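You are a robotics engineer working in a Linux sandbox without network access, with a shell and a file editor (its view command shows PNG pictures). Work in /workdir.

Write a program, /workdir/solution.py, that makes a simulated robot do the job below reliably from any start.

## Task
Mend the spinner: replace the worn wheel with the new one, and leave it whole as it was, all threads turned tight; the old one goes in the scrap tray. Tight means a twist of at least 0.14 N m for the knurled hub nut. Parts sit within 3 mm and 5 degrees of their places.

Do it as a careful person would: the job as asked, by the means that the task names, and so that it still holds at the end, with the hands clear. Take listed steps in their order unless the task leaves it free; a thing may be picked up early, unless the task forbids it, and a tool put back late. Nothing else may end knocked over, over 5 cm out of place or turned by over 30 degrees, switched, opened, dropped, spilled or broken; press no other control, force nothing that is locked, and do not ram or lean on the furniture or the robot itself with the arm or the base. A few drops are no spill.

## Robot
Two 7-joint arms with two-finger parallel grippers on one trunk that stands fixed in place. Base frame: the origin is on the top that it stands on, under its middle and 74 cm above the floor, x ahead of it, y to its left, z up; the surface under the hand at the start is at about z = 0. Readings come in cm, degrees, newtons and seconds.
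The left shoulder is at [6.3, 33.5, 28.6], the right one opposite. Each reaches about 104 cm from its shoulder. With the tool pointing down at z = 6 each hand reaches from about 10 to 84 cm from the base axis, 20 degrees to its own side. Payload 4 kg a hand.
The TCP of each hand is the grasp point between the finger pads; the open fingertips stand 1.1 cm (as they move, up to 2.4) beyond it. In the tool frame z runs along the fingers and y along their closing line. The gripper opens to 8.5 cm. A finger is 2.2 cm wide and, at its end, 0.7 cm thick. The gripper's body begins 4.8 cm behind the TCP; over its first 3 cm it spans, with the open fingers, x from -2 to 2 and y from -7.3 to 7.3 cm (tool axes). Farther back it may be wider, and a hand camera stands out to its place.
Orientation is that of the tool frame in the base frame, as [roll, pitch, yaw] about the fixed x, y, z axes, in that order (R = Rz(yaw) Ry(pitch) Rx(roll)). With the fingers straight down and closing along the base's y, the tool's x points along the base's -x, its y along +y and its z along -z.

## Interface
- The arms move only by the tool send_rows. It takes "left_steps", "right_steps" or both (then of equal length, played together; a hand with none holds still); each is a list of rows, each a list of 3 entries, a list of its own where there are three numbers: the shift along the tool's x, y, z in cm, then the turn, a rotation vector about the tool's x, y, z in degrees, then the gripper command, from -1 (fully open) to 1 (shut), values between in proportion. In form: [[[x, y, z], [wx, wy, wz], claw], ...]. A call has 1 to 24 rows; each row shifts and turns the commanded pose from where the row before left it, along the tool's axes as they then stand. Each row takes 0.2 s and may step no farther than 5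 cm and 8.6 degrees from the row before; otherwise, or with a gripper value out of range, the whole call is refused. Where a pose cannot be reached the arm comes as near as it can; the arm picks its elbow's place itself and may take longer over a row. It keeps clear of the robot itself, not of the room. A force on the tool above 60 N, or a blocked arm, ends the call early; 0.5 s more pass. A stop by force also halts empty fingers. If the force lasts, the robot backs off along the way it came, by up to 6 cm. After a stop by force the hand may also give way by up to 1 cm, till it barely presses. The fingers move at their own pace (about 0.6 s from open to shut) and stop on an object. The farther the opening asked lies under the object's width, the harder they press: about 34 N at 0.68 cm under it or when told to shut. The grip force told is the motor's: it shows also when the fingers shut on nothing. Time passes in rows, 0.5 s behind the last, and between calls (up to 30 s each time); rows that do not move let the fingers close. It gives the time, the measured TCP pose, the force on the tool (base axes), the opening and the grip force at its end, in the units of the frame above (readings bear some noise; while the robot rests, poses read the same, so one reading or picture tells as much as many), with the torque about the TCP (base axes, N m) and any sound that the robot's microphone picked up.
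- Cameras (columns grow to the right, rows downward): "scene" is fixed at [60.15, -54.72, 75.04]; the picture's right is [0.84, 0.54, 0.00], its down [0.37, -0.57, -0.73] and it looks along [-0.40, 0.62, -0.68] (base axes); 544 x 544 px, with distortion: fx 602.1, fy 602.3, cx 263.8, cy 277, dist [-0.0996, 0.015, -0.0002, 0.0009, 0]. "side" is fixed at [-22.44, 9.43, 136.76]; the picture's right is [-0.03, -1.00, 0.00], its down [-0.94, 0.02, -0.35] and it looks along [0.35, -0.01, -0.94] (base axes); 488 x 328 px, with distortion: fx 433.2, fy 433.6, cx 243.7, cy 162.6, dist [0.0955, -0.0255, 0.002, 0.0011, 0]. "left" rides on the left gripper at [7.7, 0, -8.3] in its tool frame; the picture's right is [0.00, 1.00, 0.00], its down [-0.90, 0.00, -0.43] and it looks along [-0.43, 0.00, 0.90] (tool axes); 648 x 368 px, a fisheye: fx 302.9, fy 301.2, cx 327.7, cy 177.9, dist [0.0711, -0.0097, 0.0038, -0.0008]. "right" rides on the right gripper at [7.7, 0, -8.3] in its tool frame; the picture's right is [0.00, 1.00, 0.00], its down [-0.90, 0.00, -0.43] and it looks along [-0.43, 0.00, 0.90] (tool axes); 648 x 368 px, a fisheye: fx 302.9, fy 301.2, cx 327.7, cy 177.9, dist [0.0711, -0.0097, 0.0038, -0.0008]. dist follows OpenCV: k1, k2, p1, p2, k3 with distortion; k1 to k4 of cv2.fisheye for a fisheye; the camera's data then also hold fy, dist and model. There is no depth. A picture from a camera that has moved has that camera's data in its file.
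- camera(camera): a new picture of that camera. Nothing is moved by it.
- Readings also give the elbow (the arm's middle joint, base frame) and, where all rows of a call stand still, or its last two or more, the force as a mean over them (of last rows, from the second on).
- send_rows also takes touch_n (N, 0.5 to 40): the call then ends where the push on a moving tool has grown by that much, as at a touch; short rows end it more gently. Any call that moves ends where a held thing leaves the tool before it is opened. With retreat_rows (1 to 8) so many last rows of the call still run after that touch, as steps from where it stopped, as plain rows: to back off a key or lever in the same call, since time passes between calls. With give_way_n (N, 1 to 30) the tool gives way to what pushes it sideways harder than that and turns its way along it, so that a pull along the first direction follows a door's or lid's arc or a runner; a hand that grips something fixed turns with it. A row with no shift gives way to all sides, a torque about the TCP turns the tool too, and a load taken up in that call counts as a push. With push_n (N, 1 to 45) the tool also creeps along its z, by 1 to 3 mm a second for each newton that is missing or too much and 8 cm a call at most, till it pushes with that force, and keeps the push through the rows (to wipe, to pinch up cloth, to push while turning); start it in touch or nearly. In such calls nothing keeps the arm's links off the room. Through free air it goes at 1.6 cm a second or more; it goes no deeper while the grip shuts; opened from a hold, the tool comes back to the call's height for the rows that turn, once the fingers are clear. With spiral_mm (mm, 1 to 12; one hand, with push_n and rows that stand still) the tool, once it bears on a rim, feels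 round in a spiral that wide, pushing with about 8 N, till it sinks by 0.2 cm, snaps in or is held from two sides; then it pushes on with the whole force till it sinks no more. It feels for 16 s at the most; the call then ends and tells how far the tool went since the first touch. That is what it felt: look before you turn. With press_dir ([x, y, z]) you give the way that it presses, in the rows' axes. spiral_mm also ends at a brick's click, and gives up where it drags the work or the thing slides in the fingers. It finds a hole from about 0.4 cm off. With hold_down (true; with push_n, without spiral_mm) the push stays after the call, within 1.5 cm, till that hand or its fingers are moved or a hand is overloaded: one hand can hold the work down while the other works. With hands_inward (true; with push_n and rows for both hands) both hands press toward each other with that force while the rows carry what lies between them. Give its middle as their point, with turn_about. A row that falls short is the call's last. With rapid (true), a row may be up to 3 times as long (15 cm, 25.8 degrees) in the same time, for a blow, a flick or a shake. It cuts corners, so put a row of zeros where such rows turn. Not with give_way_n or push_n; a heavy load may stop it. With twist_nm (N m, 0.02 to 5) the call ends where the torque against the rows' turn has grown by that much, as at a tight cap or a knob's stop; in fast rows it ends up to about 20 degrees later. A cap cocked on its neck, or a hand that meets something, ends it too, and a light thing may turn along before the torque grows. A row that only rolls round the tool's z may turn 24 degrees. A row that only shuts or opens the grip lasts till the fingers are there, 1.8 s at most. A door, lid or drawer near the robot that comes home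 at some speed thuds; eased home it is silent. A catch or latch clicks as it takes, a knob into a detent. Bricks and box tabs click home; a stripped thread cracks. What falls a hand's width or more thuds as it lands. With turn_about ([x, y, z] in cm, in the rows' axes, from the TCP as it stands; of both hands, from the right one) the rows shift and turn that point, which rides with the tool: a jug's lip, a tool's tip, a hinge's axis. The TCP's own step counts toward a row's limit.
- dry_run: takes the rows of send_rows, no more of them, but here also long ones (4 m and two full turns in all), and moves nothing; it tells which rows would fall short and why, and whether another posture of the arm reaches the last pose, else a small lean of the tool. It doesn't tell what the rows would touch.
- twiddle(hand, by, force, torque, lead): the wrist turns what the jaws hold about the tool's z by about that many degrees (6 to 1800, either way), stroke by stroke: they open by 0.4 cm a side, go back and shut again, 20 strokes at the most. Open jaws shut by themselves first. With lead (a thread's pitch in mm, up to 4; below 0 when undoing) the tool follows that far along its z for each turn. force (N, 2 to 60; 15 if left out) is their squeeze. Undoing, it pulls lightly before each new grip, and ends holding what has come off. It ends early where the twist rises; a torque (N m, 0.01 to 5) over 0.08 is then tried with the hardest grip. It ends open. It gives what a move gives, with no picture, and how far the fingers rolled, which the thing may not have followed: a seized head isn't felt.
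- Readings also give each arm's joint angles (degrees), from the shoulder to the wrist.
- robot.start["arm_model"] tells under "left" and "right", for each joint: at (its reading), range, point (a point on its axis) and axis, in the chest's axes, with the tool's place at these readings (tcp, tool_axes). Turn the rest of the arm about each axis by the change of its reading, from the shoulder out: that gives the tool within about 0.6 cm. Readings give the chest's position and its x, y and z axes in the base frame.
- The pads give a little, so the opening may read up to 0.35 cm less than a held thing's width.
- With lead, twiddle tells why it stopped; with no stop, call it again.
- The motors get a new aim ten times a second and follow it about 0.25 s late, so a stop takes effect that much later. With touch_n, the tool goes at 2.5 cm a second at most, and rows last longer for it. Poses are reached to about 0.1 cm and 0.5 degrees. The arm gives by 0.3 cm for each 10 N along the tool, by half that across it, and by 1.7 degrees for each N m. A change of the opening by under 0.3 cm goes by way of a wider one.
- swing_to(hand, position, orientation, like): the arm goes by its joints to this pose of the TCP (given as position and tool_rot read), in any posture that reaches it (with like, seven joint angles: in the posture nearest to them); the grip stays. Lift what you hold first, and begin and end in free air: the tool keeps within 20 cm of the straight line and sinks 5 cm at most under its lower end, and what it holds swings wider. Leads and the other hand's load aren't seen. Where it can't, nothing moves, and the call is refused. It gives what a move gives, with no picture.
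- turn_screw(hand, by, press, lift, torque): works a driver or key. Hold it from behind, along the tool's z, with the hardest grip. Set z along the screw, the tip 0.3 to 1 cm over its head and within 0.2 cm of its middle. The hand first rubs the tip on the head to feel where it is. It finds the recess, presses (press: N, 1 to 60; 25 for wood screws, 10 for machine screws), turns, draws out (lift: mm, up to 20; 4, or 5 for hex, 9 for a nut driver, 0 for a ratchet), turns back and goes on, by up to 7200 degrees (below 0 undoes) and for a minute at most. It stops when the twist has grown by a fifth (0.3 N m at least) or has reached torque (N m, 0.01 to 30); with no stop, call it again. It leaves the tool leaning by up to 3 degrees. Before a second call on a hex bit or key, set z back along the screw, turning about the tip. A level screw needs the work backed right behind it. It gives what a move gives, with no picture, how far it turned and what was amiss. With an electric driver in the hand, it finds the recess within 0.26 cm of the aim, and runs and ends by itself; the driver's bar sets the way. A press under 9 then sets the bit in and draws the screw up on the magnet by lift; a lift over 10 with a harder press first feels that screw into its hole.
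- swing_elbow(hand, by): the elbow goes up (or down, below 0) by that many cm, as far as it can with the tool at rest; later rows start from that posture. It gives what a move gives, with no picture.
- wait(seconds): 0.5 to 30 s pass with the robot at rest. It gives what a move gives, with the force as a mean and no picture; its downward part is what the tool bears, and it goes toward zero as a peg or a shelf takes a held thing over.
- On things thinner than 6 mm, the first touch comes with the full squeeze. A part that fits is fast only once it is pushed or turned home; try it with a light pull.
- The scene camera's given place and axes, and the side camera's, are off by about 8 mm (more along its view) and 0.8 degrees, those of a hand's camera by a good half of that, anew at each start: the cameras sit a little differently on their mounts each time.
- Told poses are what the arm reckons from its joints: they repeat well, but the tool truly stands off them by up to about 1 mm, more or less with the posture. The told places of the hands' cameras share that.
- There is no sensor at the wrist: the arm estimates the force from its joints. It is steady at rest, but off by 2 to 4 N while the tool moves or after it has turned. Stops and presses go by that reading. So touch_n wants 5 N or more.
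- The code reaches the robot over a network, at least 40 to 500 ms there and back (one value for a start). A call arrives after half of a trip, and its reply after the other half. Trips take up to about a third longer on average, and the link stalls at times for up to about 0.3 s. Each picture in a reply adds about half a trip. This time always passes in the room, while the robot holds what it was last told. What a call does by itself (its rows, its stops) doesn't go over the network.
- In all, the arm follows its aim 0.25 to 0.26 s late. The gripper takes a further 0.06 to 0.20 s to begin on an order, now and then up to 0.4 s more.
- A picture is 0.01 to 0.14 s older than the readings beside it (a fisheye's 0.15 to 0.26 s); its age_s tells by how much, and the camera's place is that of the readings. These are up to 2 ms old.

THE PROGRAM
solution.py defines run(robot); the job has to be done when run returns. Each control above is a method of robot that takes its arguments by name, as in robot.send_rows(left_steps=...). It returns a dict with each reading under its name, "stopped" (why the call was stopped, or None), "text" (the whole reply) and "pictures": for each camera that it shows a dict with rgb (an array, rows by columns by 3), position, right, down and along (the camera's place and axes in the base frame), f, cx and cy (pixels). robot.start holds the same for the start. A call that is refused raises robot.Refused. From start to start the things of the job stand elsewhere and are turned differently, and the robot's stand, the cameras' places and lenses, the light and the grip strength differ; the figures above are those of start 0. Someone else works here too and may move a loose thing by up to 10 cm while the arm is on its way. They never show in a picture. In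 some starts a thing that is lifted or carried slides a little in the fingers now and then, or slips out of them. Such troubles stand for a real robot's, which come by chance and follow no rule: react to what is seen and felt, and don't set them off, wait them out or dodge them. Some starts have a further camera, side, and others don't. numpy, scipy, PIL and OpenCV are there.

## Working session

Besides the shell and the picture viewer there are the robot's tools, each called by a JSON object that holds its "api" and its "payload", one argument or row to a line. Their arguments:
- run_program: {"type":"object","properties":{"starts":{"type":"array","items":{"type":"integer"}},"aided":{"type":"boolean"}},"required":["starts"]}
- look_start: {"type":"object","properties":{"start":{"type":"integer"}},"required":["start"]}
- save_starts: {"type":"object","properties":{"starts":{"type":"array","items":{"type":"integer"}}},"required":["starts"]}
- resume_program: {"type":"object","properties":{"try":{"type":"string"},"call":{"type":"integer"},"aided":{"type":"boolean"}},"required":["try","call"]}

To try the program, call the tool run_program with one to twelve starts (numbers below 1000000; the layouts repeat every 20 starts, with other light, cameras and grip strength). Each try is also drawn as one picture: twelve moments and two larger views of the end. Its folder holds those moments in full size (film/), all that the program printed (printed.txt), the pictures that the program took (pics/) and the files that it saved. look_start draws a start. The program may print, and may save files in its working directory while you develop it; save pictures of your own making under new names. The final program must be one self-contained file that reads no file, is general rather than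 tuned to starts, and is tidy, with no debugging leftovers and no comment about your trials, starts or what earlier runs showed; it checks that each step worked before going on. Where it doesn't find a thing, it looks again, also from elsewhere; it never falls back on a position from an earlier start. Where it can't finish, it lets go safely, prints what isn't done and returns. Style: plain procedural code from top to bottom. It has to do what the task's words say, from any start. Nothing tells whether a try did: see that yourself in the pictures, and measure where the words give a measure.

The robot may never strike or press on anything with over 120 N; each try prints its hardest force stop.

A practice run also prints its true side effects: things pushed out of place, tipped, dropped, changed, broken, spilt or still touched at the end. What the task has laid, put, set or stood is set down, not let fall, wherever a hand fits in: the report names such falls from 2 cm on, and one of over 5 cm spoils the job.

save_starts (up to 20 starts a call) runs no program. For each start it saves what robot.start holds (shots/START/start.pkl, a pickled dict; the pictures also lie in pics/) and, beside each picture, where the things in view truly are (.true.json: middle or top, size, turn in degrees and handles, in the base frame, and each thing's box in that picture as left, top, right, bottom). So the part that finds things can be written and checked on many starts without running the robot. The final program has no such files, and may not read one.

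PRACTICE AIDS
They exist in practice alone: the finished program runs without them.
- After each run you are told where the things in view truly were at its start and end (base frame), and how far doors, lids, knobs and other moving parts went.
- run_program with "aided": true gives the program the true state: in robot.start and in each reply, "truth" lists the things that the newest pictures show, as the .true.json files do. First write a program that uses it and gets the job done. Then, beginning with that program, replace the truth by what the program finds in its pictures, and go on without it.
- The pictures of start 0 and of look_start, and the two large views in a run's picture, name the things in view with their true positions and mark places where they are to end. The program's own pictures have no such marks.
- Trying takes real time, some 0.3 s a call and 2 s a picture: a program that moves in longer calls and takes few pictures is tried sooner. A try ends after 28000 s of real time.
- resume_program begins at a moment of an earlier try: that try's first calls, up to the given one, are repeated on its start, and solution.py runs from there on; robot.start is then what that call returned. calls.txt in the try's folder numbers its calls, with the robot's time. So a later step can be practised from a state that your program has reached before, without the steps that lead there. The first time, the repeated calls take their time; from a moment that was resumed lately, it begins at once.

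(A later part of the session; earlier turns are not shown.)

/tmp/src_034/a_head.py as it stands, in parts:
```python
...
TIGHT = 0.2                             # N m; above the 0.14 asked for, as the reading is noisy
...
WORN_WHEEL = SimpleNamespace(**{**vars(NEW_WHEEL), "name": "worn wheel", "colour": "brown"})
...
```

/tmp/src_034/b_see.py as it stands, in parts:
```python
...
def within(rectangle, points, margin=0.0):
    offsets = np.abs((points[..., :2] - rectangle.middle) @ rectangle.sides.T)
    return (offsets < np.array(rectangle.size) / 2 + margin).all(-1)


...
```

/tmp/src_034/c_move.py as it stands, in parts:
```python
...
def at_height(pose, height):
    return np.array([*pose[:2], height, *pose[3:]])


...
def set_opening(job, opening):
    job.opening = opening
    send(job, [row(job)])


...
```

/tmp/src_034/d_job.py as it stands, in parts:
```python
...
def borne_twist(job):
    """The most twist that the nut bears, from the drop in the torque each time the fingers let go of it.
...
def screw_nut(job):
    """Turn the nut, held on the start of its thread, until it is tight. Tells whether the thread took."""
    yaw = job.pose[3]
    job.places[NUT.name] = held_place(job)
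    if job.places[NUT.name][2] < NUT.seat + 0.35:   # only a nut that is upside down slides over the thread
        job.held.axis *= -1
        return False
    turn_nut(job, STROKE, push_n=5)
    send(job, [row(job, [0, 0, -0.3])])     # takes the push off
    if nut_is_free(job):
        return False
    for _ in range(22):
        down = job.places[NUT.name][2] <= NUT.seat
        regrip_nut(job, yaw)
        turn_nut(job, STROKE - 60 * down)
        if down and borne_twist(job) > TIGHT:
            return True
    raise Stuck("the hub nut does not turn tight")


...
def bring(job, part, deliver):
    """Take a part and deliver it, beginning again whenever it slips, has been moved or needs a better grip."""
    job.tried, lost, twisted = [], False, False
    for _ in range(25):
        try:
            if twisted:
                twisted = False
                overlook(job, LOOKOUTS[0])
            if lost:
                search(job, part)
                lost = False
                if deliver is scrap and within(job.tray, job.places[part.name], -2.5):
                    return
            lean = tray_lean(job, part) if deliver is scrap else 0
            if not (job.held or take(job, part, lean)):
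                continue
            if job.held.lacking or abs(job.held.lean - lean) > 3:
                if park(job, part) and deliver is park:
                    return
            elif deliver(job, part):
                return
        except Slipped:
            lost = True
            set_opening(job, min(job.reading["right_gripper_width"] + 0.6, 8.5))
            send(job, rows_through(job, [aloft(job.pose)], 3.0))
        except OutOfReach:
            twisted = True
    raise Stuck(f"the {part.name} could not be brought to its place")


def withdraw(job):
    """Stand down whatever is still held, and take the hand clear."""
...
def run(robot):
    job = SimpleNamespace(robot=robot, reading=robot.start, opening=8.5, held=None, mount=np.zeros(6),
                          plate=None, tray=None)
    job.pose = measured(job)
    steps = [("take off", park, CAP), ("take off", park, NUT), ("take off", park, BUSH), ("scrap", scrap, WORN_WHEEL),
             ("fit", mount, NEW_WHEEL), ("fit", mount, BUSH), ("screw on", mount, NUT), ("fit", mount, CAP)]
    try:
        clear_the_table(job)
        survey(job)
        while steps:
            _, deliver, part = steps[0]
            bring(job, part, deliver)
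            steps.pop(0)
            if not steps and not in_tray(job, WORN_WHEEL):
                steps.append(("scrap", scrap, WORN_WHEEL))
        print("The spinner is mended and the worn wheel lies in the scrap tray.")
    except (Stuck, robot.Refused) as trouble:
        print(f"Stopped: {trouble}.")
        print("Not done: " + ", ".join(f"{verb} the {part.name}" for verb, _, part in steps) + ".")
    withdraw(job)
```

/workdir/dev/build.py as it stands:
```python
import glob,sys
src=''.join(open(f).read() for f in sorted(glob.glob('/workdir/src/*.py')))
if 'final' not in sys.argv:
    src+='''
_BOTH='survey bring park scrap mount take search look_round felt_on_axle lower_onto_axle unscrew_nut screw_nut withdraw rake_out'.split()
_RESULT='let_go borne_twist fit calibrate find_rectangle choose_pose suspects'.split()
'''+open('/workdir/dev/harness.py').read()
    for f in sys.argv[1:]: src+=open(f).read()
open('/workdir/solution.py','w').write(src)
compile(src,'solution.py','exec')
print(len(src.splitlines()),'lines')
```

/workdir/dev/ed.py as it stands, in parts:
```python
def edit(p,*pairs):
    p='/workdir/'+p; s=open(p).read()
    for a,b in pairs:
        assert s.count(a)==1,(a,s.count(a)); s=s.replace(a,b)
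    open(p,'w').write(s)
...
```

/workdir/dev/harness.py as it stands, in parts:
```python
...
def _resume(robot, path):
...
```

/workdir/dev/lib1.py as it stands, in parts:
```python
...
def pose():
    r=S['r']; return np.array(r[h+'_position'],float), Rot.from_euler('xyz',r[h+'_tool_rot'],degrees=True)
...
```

{"api": "run_program", "payload": {
  "starts": [100,101,102,103,104,105,106,107,108,109,110,111]
}}

```text
start 100: the program ran to its end; ended at 554 s after 244 calls; force stops 0; side effects: none; picture: runs/035_start100/film.png
truly, at the start (base frame, cm): new wheel middle [15.9, 26.0, 1.0], turned 94.0 degrees; hub cap middle [17.0, 7.0, 8.0], turned -90.0 degrees; worn wheel middle [17.0, 7.0, 5.8], turned -90.0 degrees; scrap tray top [22.0, -20.0, 0.4], turned -90.0 degrees; leaflet middle [51.2, -1.1, 13.3], turned -91.0 degrees; scrap tray middle [22.0, -20.0, 1.3], turned -90.0 degrees
truly, at the end (base frame, cm): new wheel middle [17.0, 7.0, 5.8], turned 94.0 degrees; hub cap middle [17.0, 7.0, 8.0], turned -90.0 degrees; worn wheel middle [22.1, -19.9, 1.4], turned -120.0 degrees; scrap tray top [22.0, -20.0, 0.4], turned -90.0 degrees; leaflet middle [51.2, -1.1, 13.3], turned -91.0 degrees; scrap tray middle [22.0, -20.0, 1.3], turned -90.0 degrees
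The spinner is mended and the worn wheel lies in the scrap tray.

start 101: the program ran to its end; ended at 629 s after 255 calls; force stops 0; side effects: none; picture: runs/035_start101/film.png
truly, at the start (base frame, cm): new wheel middle [10.3, 12.6, 1.0], turned 4.0 degrees; hub cap middle [22.0, -3.0, 8.0], turned -90.0 degrees; worn wheel middle [22.0, -3.0, 5.8], turned -90.0 degrees; scrap tray top [27.0, -30.0, 0.4], turned -90.0 degrees; leaflet middle [55.0, -2.7, 13.3], turned -86.0 degrees; scrap tray middle [27.0, -30.0, 1.3], turned -90.0 degrees
truly, at the end (base frame, cm): new wheel middle [22.0, -3.0, 5.8], turned -21.0 degrees; hub cap middle [22.0, -3.0, 8.0], turned -91.0 degrees; worn wheel middle [27.3, -29.5, 1.4], turned -120.0 degrees; scrap tray top [27.0, -30.0, 0.4], turned -90.0 degrees; leaflet middle [55.0, -2.7, 13.3], turned -86.0 degrees
The spinner is mended and the worn wheel lies in the scrap tray.

start 102: the program ran to its end; ended at 593 s after 236 calls; force stops 0; side effects: none; picture: runs/035_start102/film.png
truly, at the start (base frame, cm): new wheel middle [22.1, 25.8, 1.0], turned -63.0 degrees; hub cap middle [22.0, 12.0, 8.0], turned -90.0 degrees; worn wheel middle [22.0, 12.0, 5.8], turned -90.0 degrees; scrap tray top [27.0, -15.0, 0.4], turned -90.0 degrees; scrap tray middle [27.0, -15.0, 1.3], turned -90.0 degrees; leaflet middle [55.4, 19.5, 13.3], turned -86.0 degrees
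truly, at the end (base frame, cm): new wheel middle [22.0, 12.0, 5.8], turned -63.0 degrees; hub cap middle [22.0, 12.0, 8.0], turned -90.0 degrees; worn wheel middle [27.1, -14.7, 1.4], turned -120.0 degrees; scrap tray top [27.0, -15.0, 0.4], turned -90.0 degrees; scrap tray middle [27.0, -15.0, 1.3], turned -90.0 degrees; leaflet middle [55.4, 19.5, 13.3], turned -86.0 degrees
The spinner is mended and the worn wheel lies in the scrap tray.

start 103: the program ran to its end; ended at 514 s after 236 calls; force stops 0; side effects: none; picture: runs/035_start103/film.png
truly, at the start (base frame, cm): new wheel middle [28.5, 22.3, 1.0], turned -83.0 degrees; hub cap middle [22.0, 2.0, 8.0], turned -90.0 degrees; worn wheel middle [22.0, 2.0, 5.8], turned -90.0 degrees; scrap tray top [27.0, -25.0, 0.4], turned -90.0 degrees; leaflet middle [49.4, -3.2, 13.3], turned -105.0 degrees; scrap tray middle [27.0, -25.0, 1.3], turned -90.0 degrees
truly, at the end (base frame, cm): new wheel middle [22.0, 2.0, 5.8], turned -84.0 degrees; hub cap middle [22.0, 2.0, 8.0], turned -90.0 degrees; worn wheel middle [27.0, -24.9, 1.4], turned -74.0 degrees; scrap tray top [27.0, -25.0, 0.4], turned -90.0 degrees; leaflet middle [49.4, -3.2, 13.3], turned -105.0 degrees
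The spinner is mended and the worn wheel lies in the scrap tray.

start 104: the program ran to its end; ended at 556 s after 250 calls; force stops 0; side effects: none; picture: runs/035_start104/film.png
truly, at the start (base frame, cm): new wheel middle [29.6, 29.5, 1.0], turned -128.0 degrees; hub cap middle [27.0, 7.0, 8.0], turned -90.0 degrees; worn wheel middle [27.0, 7.0, 5.8], turned -90.0 degrees; scrap tray top [32.0, -20.0, 0.4], turned -90.0 degrees; scrap tray middle [32.0, -20.0, 1.3], turned -90.0 degrees; leaflet middle [56.0, 18.5, 13.3], turned -84.0 degrees
truly, at the end (base frame, cm): new wheel middle [27.0, 7.0, 5.8], turned -158.0 degrees; hub cap middle [27.0, 7.0, 8.0], turned -90.0 degrees; worn wheel middle [31.8, -20.0, 1.4], turned -120.0 degrees; scrap tray top [32.0, -20.0, 0.4], turned -90.0 degrees; leaflet middle [56.0, 18.5, 13.3], turned -84.0 degrees; scrap tray middle [32.0, -20.0, 1.3], turned -90.0 degrees
The spinner is mended and the worn wheel lies in the scrap tray.

start 105: the program ran to its end; ended at 583 s after 234 calls; force stops 0; side effects: none; picture: runs/035_start105/film.png
truly, at the start (base frame, cm): new wheel middle [15.0, 12.4, 1.0], turned -134.0 degrees; hub cap middle [27.0, 12.0, 8.0], turned -90.0 degrees; worn wheel middle [27.0, 12.0, 5.8], turned -90.0 degrees; scrap tray top [32.0, -15.0, 0.4], turned -90.0 degrees; scrap tray middle [32.0, -15.0, 1.3], turned -90.0 degrees; leaflet middle [54.2, 21.1, 13.3], turned -93.0 degrees
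truly, at the end (base frame, cm): new wheel middle [27.0, 12.0, 5.8], turned -133.0 degrees; hub cap middle [27.0, 12.0, 8.0], turned -90.0 degrees; worn wheel middle [32.1, -14.7, 1.4], turned -119.0 degrees; scrap tray top [32.0, -15.0, 0.4], turned -90.0 degrees; scrap tray middle [32.0, -15.0, 1.3], turned -90.0 degrees; leaflet middle [54.2, 21.1, 13.3], turned -93.0 degrees
The spinner is mended and the worn wheel lies in the scrap tray.

start 106: the program ran to its end; ended at 524 s after 236 calls; force stops 0; side effects: none; picture: runs/035_start106/film.png
truly, at the start (base frame, cm): new wheel middle [24.0, 22.1, 1.0], turned -63.0 degrees; hub cap middle [22.0, 2.0, 8.0], turned -90.0 degrees; worn wheel middle [22.0, 2.0, 5.8], turned -90.0 degrees; scrap tray top [27.0, -25.0, 0.4], turned -90.0 degrees; leaflet middle [55.6, -9.6, 13.3], turned -88.0 degrees; scrap tray middle [27.0, -25.0, 1.3], turned -90.0 degrees
truly, at the end (base frame, cm): new wheel middle [22.0, 2.0, 5.8], turned -63.0 degrees; hub cap middle [22.0, 2.0, 8.0], turned -90.0 degrees; worn wheel middle [27.2, -24.8, 1.4], turned -119.0 degrees; scrap tray top [27.0, -25.0, 0.4], turned -90.0 degrees; leaflet middle [55.6, -9.6, 13.3], turned -88.0 degrees
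The spinner is mended and the worn wheel lies in the scrap tray.

start 107: the program ran to its end; ended at 585 s after 249 calls; force stops 0; side effects: none; picture: runs/035_start107/film.png
truly, at the start (base frame, cm): new wheel middle [26.6, -0.6, 1.0], turned -144.0 degrees; hub cap middle [27.0, 12.0, 8.0], turned -90.0 degrees; worn wheel middle [27.0, 12.0, 5.8], turned -90.0 degrees; scrap tray top [32.0, -15.0, 0.4], turned -90.0 degrees; leaflet middle [53.9, 12.3, 13.3], turned -103.0 degrees; scrap tray middle [32.0, -15.0, 1.3], turned -90.0 degrees
truly, at the end (base frame, cm): new wheel middle [27.0, 12.0, 5.8], turned -144.0 degrees; hub cap middle [27.0, 12.0, 8.0], turned -90.0 degrees; worn wheel middle [32.1, -14.8, 1.4], turned -120.0 degrees; scrap tray top [32.0, -15.0, 0.4], turned -90.0 degrees; leaflet middle [53.9, 12.3, 13.3], turned -103.0 degrees; scrap tray middle [32.0, -15.0, 1.3], turned -90.0 degrees
The spinner is mended and the worn wheel lies in the scrap tray.

start 108: the program ran to its end; ended at 558 s after 248 calls; force stops 0; side effects: none; picture: runs/035_start108/film.png
truly, at the start (base frame, cm): new wheel middle [16.8, -14.9, 1.0], turned 62.0 degrees; hub cap middle [17.0, -3.0, 8.0], turned -90.0 degrees; worn wheel middle [17.0, -3.0, 5.8], turned -90.0 degrees; scrap tray top [22.0, -30.0, 0.4], turned -90.0 degrees; leaflet middle [46.0, 4.0, 13.3], turned -96.0 degrees
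truly, at the end (base frame, cm): new wheel middle [17.0, -3.0, 5.8], turned 138.0 degrees; hub cap middle [17.0, -3.0, 8.0], turned -89.0 degrees; worn wheel middle [22.3, -29.7, 1.4], turned -133.0 degrees; scrap tray top [22.0, -30.0, 0.4], turned -90.0 degrees; leaflet middle [46.0, 4.0, 13.3], turned -96.0 degrees
The spinner is mended and the worn wheel lies in the scrap tray.

start 109: the program ran to its end; ended at 540 s after 233 calls; force stops 0; side effects: none; picture: runs/035_start109/film.png
truly, at the start (base frame, cm): new wheel middle [11.1, 21.4, 1.0], turned 60.0 degrees; hub cap middle [17.0, 7.0, 8.0], turned -90.0 degrees; worn wheel middle [17.0, 7.0, 5.8], turned -90.0 degrees; scrap tray top [22.0, -20.0, 0.4], turned -90.0 degrees; leaflet middle [45.3, 18.9, 13.3], turned -79.0 degrees; scrap tray middle [22.0, -20.0, 1.3], turned -90.0 degrees
truly, at the end (base frame, cm): new wheel middle [17.0, 7.0, 5.8], turned 74.0 degrees; hub cap middle [17.0, 7.0, 8.0], turned -90.0 degrees; worn wheel middle [22.3, -20.1, 1.4], turned -118.0 degrees; scrap tray top [22.0, -20.0, 0.4], turned -90.0 degrees; leaflet middle [45.3, 18.9, 13.3], turned -79.0 degrees; scrap tray middle [22.0, -20.0, 1.3], turned -90.0 degrees
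The spinner is mended and the worn wheel lies in the scrap tray.

start 110: the program ran to its end; ended at 565 s after 265 calls; force stops 0; side effects: none; picture: runs/035_start110/film.png
truly, at the start (base frame, cm): new wheel middle [31.4, 28.3, 1.0], turned -15.0 degrees; hub cap middle [27.0, 7.0, 8.0], turned -90.0 degrees; worn wheel middle [27.0, 7.0, 5.8], turned -90.0 degrees; scrap tray top [32.0, -20.0, 0.4], turned -90.0 degrees; leaflet middle [54.3, 14.0, 13.3], turned -87.0 degrees; scrap tray middle [32.0, -20.0, 1.3], turned -90.0 degrees
truly, at the end (base frame, cm): new wheel middle [27.0, 7.0, 5.8], turned -16.0 degrees; hub cap middle [27.0, 7.0, 8.0], turned -75.0 degrees; worn wheel middle [32.0, -20.1, 1.4], turned -89.0 degrees; scrap tray top [32.0, -20.0, 0.4], turned -90.0 degrees; leaflet middle [54.3, 14.0, 13.3], turned -87.0 degrees; scrap tray middle [32.0, -20.0, 1.3], turned -90.0 degrees
The spinner is mended and the worn wheel lies in the scrap tray.

start 111: the program ran to its end; ended at 503 s after 229 calls; force stops 0; side effects: none; picture: runs/035_start111/film.png
truly, at the start (base frame, cm): new wheel middle [15.7, 16.6, 1.0], turned -105.0 degrees; hub cap middle [17.0, 2.0, 8.0], turned -90.0 degrees; worn wheel middle [17.0, 2.0, 5.8], turned -90.0 degrees; scrap tray top [22.0, -25.0, 0.4], turned -90.0 degrees; leaflet middle [41.7, 4.3, 13.3], turned -89.0 degrees; scrap tray middle [22.0, -25.0, 1.3], turned -90.0 degrees
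truly, at the end (base frame, cm): new wheel middle [17.0, 2.0, 5.8], turned -106.0 degrees; hub cap middle [17.0, 2.0, 8.0], turned -91.0 degrees; worn wheel middle [22.2, -24.8, 1.4], turned -105.0 degrees; scrap tray top [22.0, -25.0, 0.4], turned -90.0 degrees; leaflet middle [41.7, 4.3, 13.3], turned -89.0 degrees
The spinner is mended and the worn wheel lies in the scrap tray.
```

View /workdir/runs/035_start110/film.png

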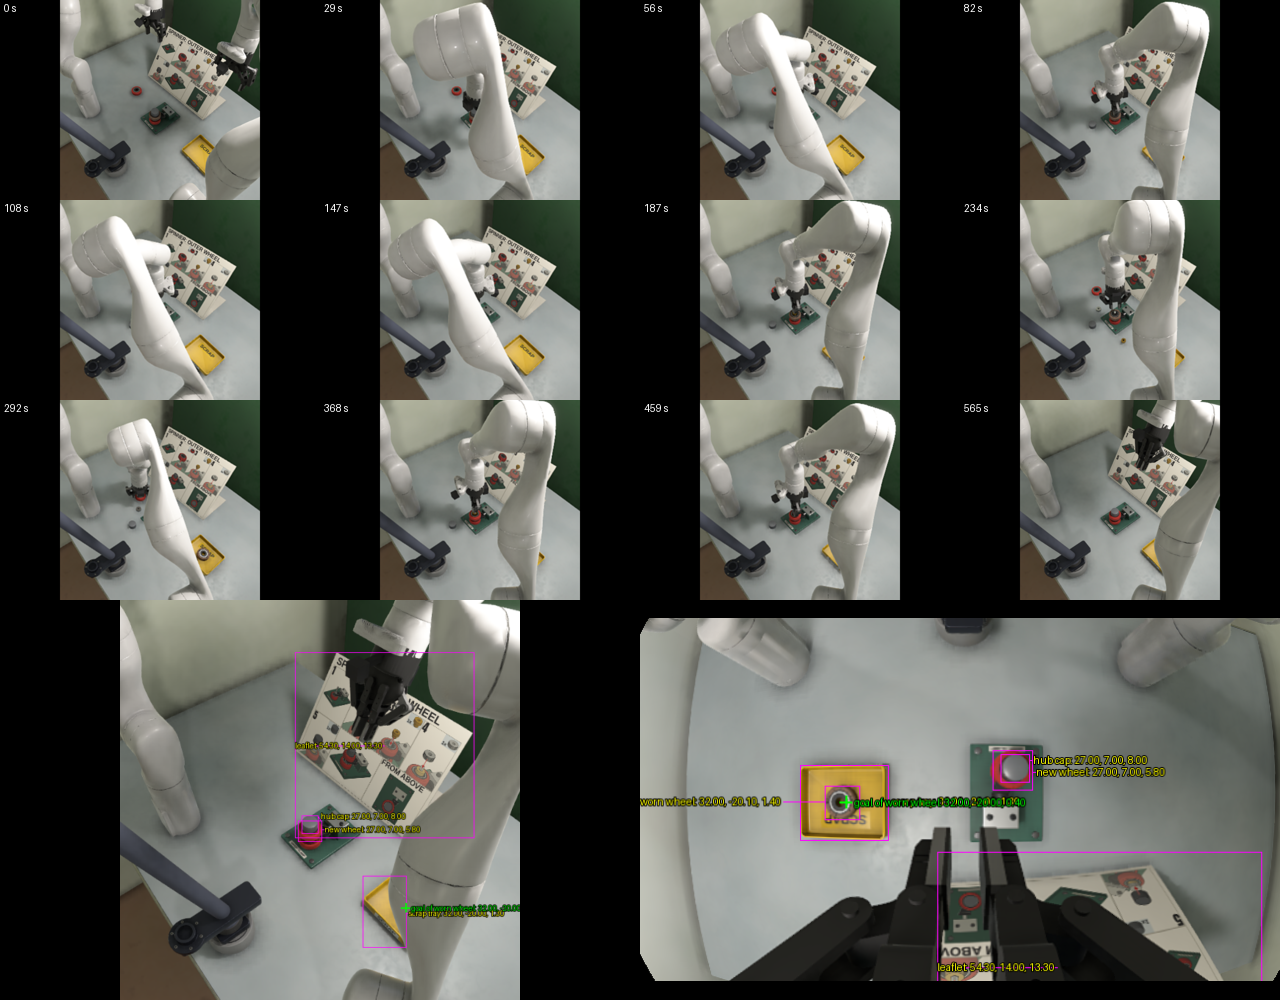

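```bash
cd /workdir && ls runs/035_start110 runs/035_start110/pics runs/035_start110/film | head -80
```

```text
runs/035_start110:
calls.txt
film
film.png
pics
printed.txt
solution.py

runs/035_start110/film:
00_0s.png
01_29s.png
02_56s.png
03_82s.png
04_108s.png
05_147s.png
06_187s.png
07_234s.png
08_292s.png
09_368s.png
10_459s.png
11_565s.png

runs/035_start110/pics:
000_left.json
000_left.png
000_right.json
000_right.png
000_scene.json
000_scene.png
000_side.json
000_side.png
006_right.json
006_right.png
009_right.json
009_right.png
011_right.json
011_right.png
014_right.json
014_right.png
016_right.json
016_right.png
019_right.json
019_right.png
034_right.json
034_right.png
114_right.json
114_right.png
127_right.json
127_right.png
157_right.json
157_right.png
161_right.json
161_right.png
165_right.json
165_right.png
176_right.json
176_right.png
179_right.json
179_right.png
195_right.json
195_right.png
213_right.json
213_right.png
291_right.json
291_right.png
306_right.json
306_right.png
```

```bash
cd /workdir && cat dev/drops; for r in $(ls runs | cut -d_ -f1 | sort -u); do ls runs/${r}_*/log.txt >/dev/null 2>&1 && dev/e $r 2>/dev/null | grep -B8 "worn wheel scrap.*DROP" | grep -E "^==|worn wheel scrap" | grep -B1 "DROP" | cut -c1-260; done
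```

```text
#!/usr/bin/env python3
# where dropped parts landed
import glob,re,sys
for d in sorted(glob.glob('/workdir/runs/*')):
    if len(sys.argv)>1 and d.split('/')[-1][:3] not in sys.argv[1:]: continue
    try: L=open(d+'/log.txt').read().splitlines()
    except: continue
    part=None;axle=None;out=[]
    for i,l in enumerate(L):
        m=re.search(r'>bring (.*?) (park|scrap|mount)',l)
        if m: part=m.group(1);step=m.group(2)
        if axle is None:
            m=re.search(r'cap \[([-\d.]+), ([-\d.]+), 8.0',l)
            if m: axle=[float(m.group(1)),float(m.group(2))]
        inj='INJECT' in l
        if ('held thing left' in l or inj) and part:
            key=part.split()[-1] if 'wheel' not in part else part.split()[0]
            at=re.search(r't\d+ \[([^]]*)\]',l if not inj else L[i-1])
            at=[round(float(v)) for v in at.group(1).split()[:3]] if at else None
            land='?'
            for k in L[i:]:
                m=re.search(key+r' \[([-\d.]+), ([-\d.]+), ([-\d.]+)\] y\S+ t(\d+)',k) if ' camera ' in k else None
                if m: land=f'({float(m.group(1))-axle[0]:.1f},{float(m.group(2))-axle[1]:.1f},{m.group(3)}) t{m.group(4)}';break
            if at: at=[round(at[0]-axle[0]),round(at[1]-axle[1]),at[2]]
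            out.append(f'{"INJ " if inj else ""}{key}/{step} {at}->{land}')
    if out: print(d.split('/')[-1],'OK ' if 'mended' in open(d+'/printed.txt').read() else 'BAD',' ; '.join(out))
== 023_start42 
   [worn wheel scrap] DROP@184 sear@186 (0.810 [18.7 -5.8 1.0] [-0.0 -0.0 1. ]) (0.822 [18.7 -5.8 1.0] [-0.0 -0.0 1. ]) take@208 let[0.2,-0.0,0.5]t0@222 
```

```bash
cd /workdir && grep -n ">bring worn\|>scrap" runs/029_start61/log.txt runs/029_start68/log.txt && cat > /tmp/e.py <<'E'
exec(open('/workdir/dev/ed.py').read())
edit('src/d_job.py',
('''                if deliver is scrap and within(job.tray, job.places[part.name], -2.5):
''','''                if deliver is scrap and len(job.tried) > 3 and within(job.tray, job.places[part.name], -2.5):
'''))
E
python /tmp/e.py
```

```text
runs/029_start61/log.txt:147:>bring worn wheel scrap [call 104]
runs/029_start61/log.txt:158:  >scrap worn wheel [call 110]
runs/029_start68/log.txt:145:>bring worn wheel scrap [call 100]
runs/029_start68/log.txt:156:  >scrap worn wheel [call 106]
```

```bash
cd /workdir && cat > /tmp/exp.py <<'F'

def _run(robot):
    job = _resume(robot, '/workdir/runs/029_start68/job_106.pkl')
    _scrap = scrap
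    once = []
    global travel
    _tr = travel
    def travel(job, goal):
        if job.held and not once:
            once.append(1)
            g = at_height(goal, 13); g[1] += 2.0; g[0] -= 1
            _tr(job, g)
            job.robot.send_rows(right_steps=[[[0, 0, 0], [0, 0, 0], -1]] * 3)
            set_opening(job, 0)
        _tr(job, goal)
    bring(job, WORN_WHEEL, scrap)
    print('STEP DONE')
    withdraw(job)
F
python dev/build.py /tmp/exp.py
```

```text
1211 lines
```

{"api": "resume_program", "payload": {
  "try": "029_start68",
  "call": 106,
  "aided": true
}}

```text
start 68: the program ran to its end; ended at 352 s after 39 calls; force stops 0; side effects: none; picture: runs/036_start68/film.png
truly, at the start (base frame, cm): new wheel middle [16.8, -14.9, 1.0], turned 62.0 degrees; hub cap middle [17.0, -3.0, 8.0], turned -90.0 degrees; worn wheel middle [17.0, -3.0, 5.8], turned -90.0 degrees; scrap tray top [22.0, -30.0, 0.4], turned -90.0 degrees; leaflet middle [46.0, 4.0, 13.3], turned -96.0 degrees; scrap tray middle [22.0, -30.0, 1.3], turned -90.0 degrees
truly, at the end (base frame, cm): new wheel middle [16.8, -14.9, 1.0], turned 62.0 degrees; brass axle bush middle [14.0, 14.0, 0.9], turned -90.0 degrees; knurled hub nut middle [26.1, 8.0, 0.5], turned -41.0 degrees; hub cap middle [19.1, 8.2, 1.1], turned -90.0 degrees; worn wheel middle [22.0, -29.6, 1.4], turned -130.0 degrees; scrap tray top [22.0, -30.0, 0.4], turned -90.0 degrees; leaflet middle [46.0, 4.0, 13.3], turned -96.0 degrees
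STEP DONE
sim 351.7 real 105 calls 39
```

```bash
cd /workdir && dev/e 036; dev/lg 036_start68 0 60 worn | grep -E "cam|choose|>" | cut -c1-100; cat > /tmp/exp.py <<'F'

def _run(robot):
    job = _resume(robot, '/workdir/runs/029_start68/job_106.pkl')
    g = job.pose.copy(); g[:3] = [*job.tray.middle, 13]; g[1] += 2
    travel(job, g)
    job.held = None
    set_opening(job, 8.5)
    withdraw(job)
F
python dev/build.py /tmp/exp.py
```

```text
== 036_start68 
   [worn wheel scrap] thud@5 sear@8 (0.730 [ 21.0 -28.1 1.4] [0. 0. 1.])
>bring worn wheel scrap 
choose [22.03 -29.67 2.83 -165 -30 0]
>scrap worn wheel 
choose [22.12 -29.64 2.9 -165 -29.9 0]
>search worn wheel 
>look_round worn wheel [20.91 -27.77 11.56] 
choose [19.18 -26.77 20 -30 0 0]
#11 cam worn [21.2,-28.1,1.4] y-130 t0
choose [23.56 -23.18 13.04 -120 -15 0]
#14 cam worn [21.2,-28.1,1.4] y-130 t0
choose [25.5 -30.42 13.04 -210 -15 0]
#17 cam worn [21.2,-28.1,1.4] y-130 t0
choose [22.03 -29.67 2.83 -165 -30 0]
>take worn wheel -30.000 
choose [21.16 -28.09 2.92 -165 -30 0]
#21 cam worn [21.2,-28.1,1.4] y-130 t0
>scrap worn wheel 
choose [22.05 -29.66 2.89 -165 -30.05 0]
#29 cam worn [22.0,-29.6,1.4] y-130 t0
#32 cam worn [22.0,-29.6,1.4] y-130 t0
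#36 cam worn [22.0,-29.6,1.4] y-130 t0
>withdraw 
#39 cam worn [22.0,-29.6,1.4] y-130 t0
1201 lines
```

{"api": "resume_program", "payload": {
  "try": "029_start68",
  "call": 106,
  "aided": true
}}

```text
start 68: the program ran to its end; ended at 278 s after 6 calls; force stops 0; side effects: none; picture: runs/037_start68/film.png
truly, at the start (base frame, cm): new wheel middle [16.8, -14.9, 1.0], turned 62.0 degrees; hub cap middle [17.0, -3.0, 8.0], turned -90.0 degrees; worn wheel middle [17.0, -3.0, 5.8], turned -90.0 degrees; scrap tray top [22.0, -30.0, 0.4], turned -90.0 degrees; leaflet middle [46.0, 4.0, 13.3], turned -96.0 degrees; scrap tray middle [22.0, -30.0, 1.3], turned -90.0 degrees
truly, at the end (base frame, cm): new wheel middle [16.8, -14.9, 1.0], turned 62.0 degrees; brass axle bush middle [14.0, 14.0, 0.9], turned -90.0 degrees; knurled hub nut middle [26.1, 8.0, 0.5], turned -41.0 degrees; hub cap middle [19.1, 8.2, 1.1], turned -90.0 degrees; worn wheel middle [21.8, -27.8, 1.4], turned -85.0 degrees; scrap tray top [22.0, -30.0, 0.4], turned -90.0 degrees; scrap tray middle [22.0, -30.0, 1.3], turned -90.0 degrees; leaflet middle [46.0, 4.0, 13.3], turned -96.0 degrees
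sim 277.6 real 14 calls 6
```

```bash
cd /workdir && cp /tmp/src_034/d_job.py src/d_job.py && cat > /tmp/e.py <<'E'
exec(open('/workdir/dev/ed.py').read())
edit('src/d_job.py',
('''        if down and borne_twist(job) > TIGHT:
            return True
''','''        job.twist = borne_twist(job) if down else 0
        if job.twist > TIGHT:
            return True
'''),
('''        print("The spinner is mended and the worn wheel lies in the scrap tray.")
''','''        print(f"The spinner is mended, its nut bears {job.twist:.2f} N m, and the worn wheel lies in the scrap tray.")
'''))
E
python /tmp/e.py; awk 'length>120' src/*.py; python dev/build.py
```

```text
1194 lines
```

{"api": "run_program", "payload": {
  "starts": [112,113,114,115,116,117,118,119,120,121,122,123],
  "aided": true
}}

```text
start 112: the program ran to its end; ended at 538 s after 246 calls; force stops 0; side effects: none; picture: runs/038_start112/film.png
truly, at the start (base frame, cm): new wheel middle [24.7, 22.8, 1.0], turned -77.0 degrees; hub cap middle [22.0, 2.0, 8.0], turned -90.0 degrees; worn wheel middle [22.0, 2.0, 5.8], turned -90.0 degrees; scrap tray top [27.0, -25.0, 0.4], turned -90.0 degrees; leaflet middle [49.0, -10.6, 13.3], turned -93.0 degrees; scrap tray middle [27.0, -25.0, 1.3], turned -90.0 degrees
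truly, at the end (base frame, cm): new wheel middle [22.0, 2.0, 5.8], turned -76.0 degrees; hub cap middle [22.0, 2.0, 8.0], turned -90.0 degrees; worn wheel middle [27.1, -24.8, 1.4], turned -105.0 degrees; scrap tray top [27.0, -25.0, 0.4], turned -90.0 degrees; leaflet middle [49.0, -10.6, 13.3], turned -93.0 degrees
The spinner is mended, its nut bears 0.55 N m, and the worn wheel lies in the scrap tray.
sim 537.7 real 687 calls 246

start 113: the program ran to its end; ended at 639 s after 258 calls; force stops 0; side effects: none; picture: runs/038_start113/film.png
truly, at the start (base frame, cm): new wheel middle [20.2, 19.1, 1.0], turned -129.0 degrees; hub cap middle [27.0, 7.0, 8.0], turned -90.0 degrees; worn wheel middle [27.0, 7.0, 5.8], turned -90.0 degrees; scrap tray top [32.0, -20.0, 0.4], turned -90.0 degrees; leaflet middle [51.8, 8.8, 13.3], turned -86.0 degrees; scrap tray middle [32.0, -20.0, 1.3], turned -90.0 degrees
truly, at the end (base frame, cm): new wheel middle [27.0, 7.0, 5.8], turned -133.0 degrees; hub cap middle [27.0, 7.0, 8.0], turned -90.0 degrees; worn wheel middle [32.1, -19.8, 1.4], turned -119.0 degrees; scrap tray top [32.0, -20.0, 0.4], turned -90.0 degrees; leaflet middle [51.8, 8.8, 13.3], turned -86.0 degrees; scrap tray middle [32.0, -20.0, 1.3], turned -90.0 degrees
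The spinner is mended, its nut bears 0.43 N m, and the worn wheel lies in the scrap tray.
sim 638.8 real 801 calls 258

start 114: the program ran to its end; ended at 557 s after 261 calls; force stops 0; side effects: none; picture: runs/038_start114/film.png
truly, at the start (base frame, cm): new wheel middle [13.3, 23.9, 1.0], turned 47.0 degrees; hub cap middle [22.0, 2.0, 8.0], turned -90.0 degrees; worn wheel middle [22.0, 2.0, 5.8], turned -90.0 degrees; scrap tray top [27.0, -25.0, 0.4], turned -90.0 degrees; leaflet middle [48.5, 7.5, 13.3], turned -98.0 degrees; scrap tray middle [27.0, -25.0, 1.3], turned -90.0 degrees
truly, at the end (base frame, cm): new wheel middle [22.0, 2.0, 5.8], turned 92.0 degrees; hub cap middle [22.0, 2.0, 8.0], turned -90.0 degrees; worn wheel middle [27.1, -24.5, 1.4], turned -119.0 degrees; scrap tray top [27.0, -25.0, 0.4], turned -90.0 degrees; leaflet middle [48.5, 7.5, 13.3], turned -98.0 degrees
The spinner is mended, its nut bears 0.40 N m, and the worn wheel lies in the scrap tray.
sim 556.5 real 718 calls 261

start 115: the program ran to its end; ended at 522 s after 246 calls; force stops 0; side effects: none; picture: runs/038_start115/film.png
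truly, at the start (base frame, cm): new wheel middle [18.4, 16.8, 1.0], turned 38.0 degrees; hub cap middle [27.0, 7.0, 8.0], turned -90.0 degrees; worn wheel middle [27.0, 7.0, 5.8], turned -90.0 degrees; scrap tray top [32.0, -20.0, 0.4], turned -90.0 degrees; scrap tray middle [32.0, -20.0, 1.3], turned -90.0 degrees; leaflet middle [57.9, 3.6, 13.3], turned -90.0 degrees
truly, at the end (base frame, cm): new wheel middle [27.0, 7.0, 5.8], turned 23.0 degrees; hub cap middle [27.0, 7.0, 8.0], turned -91.0 degrees; worn wheel middle [32.0, -19.9, 1.4], turned -119.0 degrees; scrap tray top [32.0, -20.0, 0.4], turned -90.0 degrees; leaflet middle [57.9, 3.6, 13.3], turned -90.0 degrees; scrap tray middle [32.0, -20.0, 1.3], turned -90.0 degrees
The spinner is mended, its nut bears 0.41 N m, and the worn wheel lies in the scrap tray.
sim 522.0 real 666 calls 246

start 116: the program ran to its end; ended at 510 s after 243 calls; force stops 0; side effects: none; picture: runs/038_start116/film.png
truly, at the start (base frame, cm): new wheel middle [3.4, 12.9, 1.0], turned -20.0 degrees; hub cap middle [27.0, 7.0, 8.0], turned -90.0 degrees; worn wheel middle [27.0, 7.0, 5.8], turned -90.0 degrees; scrap tray top [32.0, -20.0, 0.4], turned -90.0 degrees; leaflet middle [57.0, -4.2, 13.3], turned -86.0 degrees; scrap tray middle [32.0, -20.0, 1.3], turned -90.0 degrees
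truly, at the end (base frame, cm): new wheel middle [27.0, 7.0, 5.8], turned 26.0 degrees; hub cap middle [27.0, 7.0, 8.0], turned -89.0 degrees; worn wheel middle [32.1, -19.7, 1.4], turned -120.0 degrees; scrap tray top [32.0, -20.0, 0.4], turned -90.0 degrees; leaflet middle [57.0, -4.2, 13.3], turned -86.0 degrees; scrap tray middle [32.0, -20.0, 1.3], turned -90.0 degrees
The spinner is mended, its nut bears 0.37 N m, and the worn wheel lies in the scrap tray.
sim 510.1 real 645 calls 243

start 117: the program ran to its end; ended at 554 s after 247 calls; force stops 0; side effects: none; picture: runs/038_start117/film.png
truly, at the start (base frame, cm): new wheel middle [26.0, 14.7, 1.0], turned -32.0 degrees; hub cap middle [27.0, 2.0, 8.0], turned -90.0 degrees; worn wheel middle [27.0, 2.0, 5.8], turned -90.0 degrees; scrap tray top [32.0, -25.0, 0.4], turned -90.0 degrees; leaflet middle [57.3, 14.4, 13.3], turned -80.0 degrees; scrap tray middle [32.0, -25.0, 1.3], turned -90.0 degrees
truly, at the end (base frame, cm): new wheel middle [27.0, 2.0, 5.8], turned -32.0 degrees; hub cap middle [27.0, 2.0, 8.0], turned -91.0 degrees; worn wheel middle [32.1, -24.8, 1.4], turned -120.0 degrees; scrap tray top [32.0, -25.0, 0.4], turned -90.0 degrees; leaflet middle [57.3, 14.4, 13.3], turned -80.0 degrees
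The spinner is mended, its nut bears 0.46 N m, and the worn wheel lies in the scrap tray.
sim 553.5 real 697 calls 247

start 118: the program ran to its end; ended at 662 s after 265 calls; force stops 0; side effects: none; picture: runs/038_start118/film.png
truly, at the start (base frame, cm): new wheel middle [20.6, 32.2, 1.0], turned -35.0 degrees; hub cap middle [27.0, 17.0, 8.0], turned -90.0 degrees; worn wheel middle [27.0, 17.0, 5.8], turned -90.0 degrees; scrap tray top [32.0, -10.0, 0.4], turned -90.0 degrees; scrap tray middle [32.0, -10.0, 1.3], turned -90.0 degrees; leaflet middle [58.3, 24.8, 13.3], turned -91.0 degrees
truly, at the end (base frame, cm): new wheel middle [27.0, 17.0, 5.8], turned -81.0 degrees; hub cap middle [27.0, 17.0, 8.0], turned -90.0 degrees; worn wheel middle [32.1, -10.1, 1.4], turned -90.0 degrees; scrap tray top [32.0, -10.0, 0.4], turned -90.0 degrees; scrap tray middle [32.0, -10.0, 1.3], turned -90.0 degrees
The spinner is mended, its nut bears 0.42 N m, and the worn wheel lies in the scrap tray.
sim 660.9 real 834 calls 265

start 119: the program ran to its end; ended at 512 s after 242 calls; force stops 0; side effects: none; picture: runs/038_start119/film.png
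truly, at the start (base frame, cm): new wheel middle [32.2, 23.3, 1.0], turned 136.0 degrees; hub cap middle [22.0, 2.0, 8.0], turned -90.0 degrees; worn wheel middle [22.0, 2.0, 5.8], turned -90.0 degrees; scrap tray top [27.0, -25.0, 0.4], turned -90.0 degrees; leaflet middle [49.9, 7.8, 13.3], turned -89.0 degrees; scrap tray middle [27.0, -25.0, 1.3], turned -90.0 degrees
truly, at the end (base frame, cm): new wheel middle [22.0, 2.0, 5.8], turned 61.0 degrees; hub cap middle [22.0, 2.0, 8.0], turned -90.0 degrees; worn wheel middle [27.1, -24.8, 1.4], turned -119.0 degrees; scrap tray top [27.0, -25.0, 0.4], turned -90.0 degrees; leaflet middle [49.9, 7.8, 13.3], turned -89.0 degrees
The spinner is mended, its nut bears 0.38 N m, and the worn wheel lies in the scrap tray.
sim 511.6 real 620 calls 242

start 120: the program ran to its end; ended at 593 s after 256 calls; force stops 0; side effects: none; picture: runs/038_start120/film.png
truly, at the start (base frame, cm): new wheel middle [15.9, 26.0, 1.0], turned 94.0 degrees; hub cap middle [17.0, 7.0, 8.0], turned -90.0 degrees; worn wheel middle [17.0, 7.0, 5.8], turned -90.0 degrees; scrap tray top [22.0, -20.0, 0.4], turned -90.0 degrees; leaflet middle [51.2, -1.1, 13.3], turned -91.0 degrees; scrap tray middle [22.0, -20.0, 1.3], turned -90.0 degrees
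truly, at the end (base frame, cm): new wheel middle [17.0, 7.0, 5.8], turned 79.0 degrees; hub cap middle [17.0, 7.0, 8.0], turned -90.0 degrees; worn wheel middle [22.1, -19.6, 1.4], turned -119.0 degrees; scrap tray top [22.0, -20.0, 0.4], turned -90.0 degrees; leaflet middle [51.2, -1.1, 13.3], turned -91.0 degrees; scrap tray middle [22.0, -20.0, 1.3], turned -90.0 degrees
The spinner is mended, its nut bears 0.41 N m, and the worn wheel lies in the scrap tray.
sim 592.8 real 724 calls 256

start 121: the program ran to its end; ended at 572 s after 249 calls; force stops 0; side effects: none; picture: runs/038_start121/film.png
truly, at the start (base frame, cm): new wheel middle [10.3, 12.6, 1.0], turned 4.0 degrees; hub cap middle [22.0, -3.0, 8.0], turned -90.0 degrees; worn wheel middle [22.0, -3.0, 5.8], turned -90.0 degrees; scrap tray top [27.0, -30.0, 0.4], turned -90.0 degrees; leaflet middle [55.0, -2.7, 13.3], turned -86.0 degrees; scrap tray middle [27.0, -30.0, 1.3], turned -90.0 degrees
truly, at the end (base frame, cm): new wheel middle [22.0, -3.0, 5.8], turned 4.0 degrees; hub cap middle [22.0, -3.0, 8.0], turned -90.0 degrees; worn wheel middle [27.2, -29.6, 1.4], turned -119.0 degrees; scrap tray top [27.0, -30.0, 0.4], turned -90.0 degrees; leaflet middle [55.0, -2.7, 13.3], turned -86.0 degrees
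The spinner is mended, its nut bears 0.68 N m, and the worn wheel lies in the scrap tray.
sim 571.8 real 687 calls 249

start 122: the program ran to its end; ended at 572 s after 248 calls; force stops 0; side effects: none; picture: runs/038_start122/film.png
truly, at the start (base frame, cm): new wheel middle [22.1, 25.8, 1.0], turned -63.0 degrees; hub cap middle [22.0, 12.0, 8.0], turned -90.0 degrees; worn wheel middle [22.0, 12.0, 5.8], turned -90.0 degrees; scrap tray top [27.0, -15.0, 0.4], turned -90.0 degrees; scrap tray middle [27.0, -15.0, 1.3], turned -90.0 degrees; leaflet middle [55.4, 19.5, 13.3], turned -86.0 degrees
truly, at the end (base frame, cm): new wheel middle [22.0, 12.0, 5.8], turned -63.0 degrees; hub cap middle [22.0, 12.0, 8.0], turned -90.0 degrees; worn wheel middle [27.1, -15.0, 1.4], turned -119.0 degrees; scrap tray top [27.0, -15.0, 0.4], turned -90.0 degrees; scrap tray middle [27.0, -15.0, 1.3], turned -90.0 degrees; leaflet middle [55.4, 19.5, 13.3], turned -86.0 degrees
The spinner is mended, its nut bears 0.45 N m, and the worn wheel lies in the scrap tray.
sim 571.6 real 686 calls 248

start 123: the program ran to its end; ended at 772 s after 353 calls; force stops 0; side effects: none; picture: runs/038_start123/film.png
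truly, at the start (base frame, cm): new wheel middle [28.6, 22.3, 1.0], turned -83.0 degrees; hub cap middle [22.0, 2.0, 8.0], turned -90.0 degrees; worn wheel middle [22.0, 2.0, 5.8], turned -90.0 degrees; scrap tray top [27.0, -25.0, 0.4], turned -90.0 degrees; leaflet middle [49.4, -3.2, 13.3], turned -105.0 degrees; scrap tray middle [27.0, -25.0, 1.3], turned -90.0 degrees
truly, at the end (base frame, cm): new wheel middle [22.0, 2.0, 5.8], turned -84.0 degrees; hub cap middle [22.0, 2.0, 8.0], turned -89.0 degrees; worn wheel middle [27.0, -24.7, 1.4], turned -74.0 degrees; scrap tray top [27.0, -25.0, 0.4], turned -90.0 degrees; leaflet middle [49.4, -3.2, 13.3], turned -105.0 degrees
The spinner is mended, its nut bears 0.45 N m, and the worn wheel lies in the scrap tray.
sim 771.9 real 1058 calls 353
```

```bash
cd /workdir; dev/e 038; dev/drops 038
```

```text
== 038_start112  tw0.55
== 038_start113 
   [worn wheel scrap] HIGHWAY held @107 
   [new wheel mount] sear@125 (1.000 [14.5 22.2 1.0] [0. 0. 1.]) take@134  tw0.43
== 038_start114 
   [new wheel mount] park@125 take@133  tw0.40
== 038_start115 
   [worn wheel scrap] HIGHWAY held @107  tw0.41
== 038_start116 
   [worn wheel scrap] HIGHWAY held @107 
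   [new wheel mount] HIGHWAY empty@120  tw0.37
== 038_start117  tw0.45
== 038_start118 
   [worn wheel scrap] HIGHWAY held @111 
   [new wheel mount] park@129 take@138 low[0.3,0.0,-0.0]t0@146 let[0.3,-0.0,-0.0]t2@150  tw0.42
== 038_start119  tw0.38
== 038_start120 
   [new wheel mount] park@125 take@133  tw0.41
== 038_start121 
   [worn wheel scrap] HIGHWAY held @111  tw0.68
== 038_start122  tw0.44
== 038_start123 
   [hub nut park] DROP@81 sear@83 (0.533 [21.0 -6.1 0.5] [0. 0. 1.]) take@94 
   [new wheel mount] low[0.3,-0.0,0.0]t0@147 sp 
   [hub nut mount] park@188 take@196 park@202 DROP@204 sear@206 (0.518 [ 25.4 -12.1 0.5] [0. 0. 1.]) take@215 park@222 let[0.1,0.0,0.2]t90@228 sear@230 (0.212 [12.3 14.7 0.7] [0.7 0.1 0.7]) take@239 low[0.0,0.0,-0.7]t45@247 park@254 let[0.0,-0.0,-0.9]t46@259 take@262 tw0.45
038_start123 OK  nut/park [-2, -11, 7]->(-0.9,-8.1,0.5) t180 ; nut/mount [2, -12, 11]->(3.4,-14.0,0.5) t180
```

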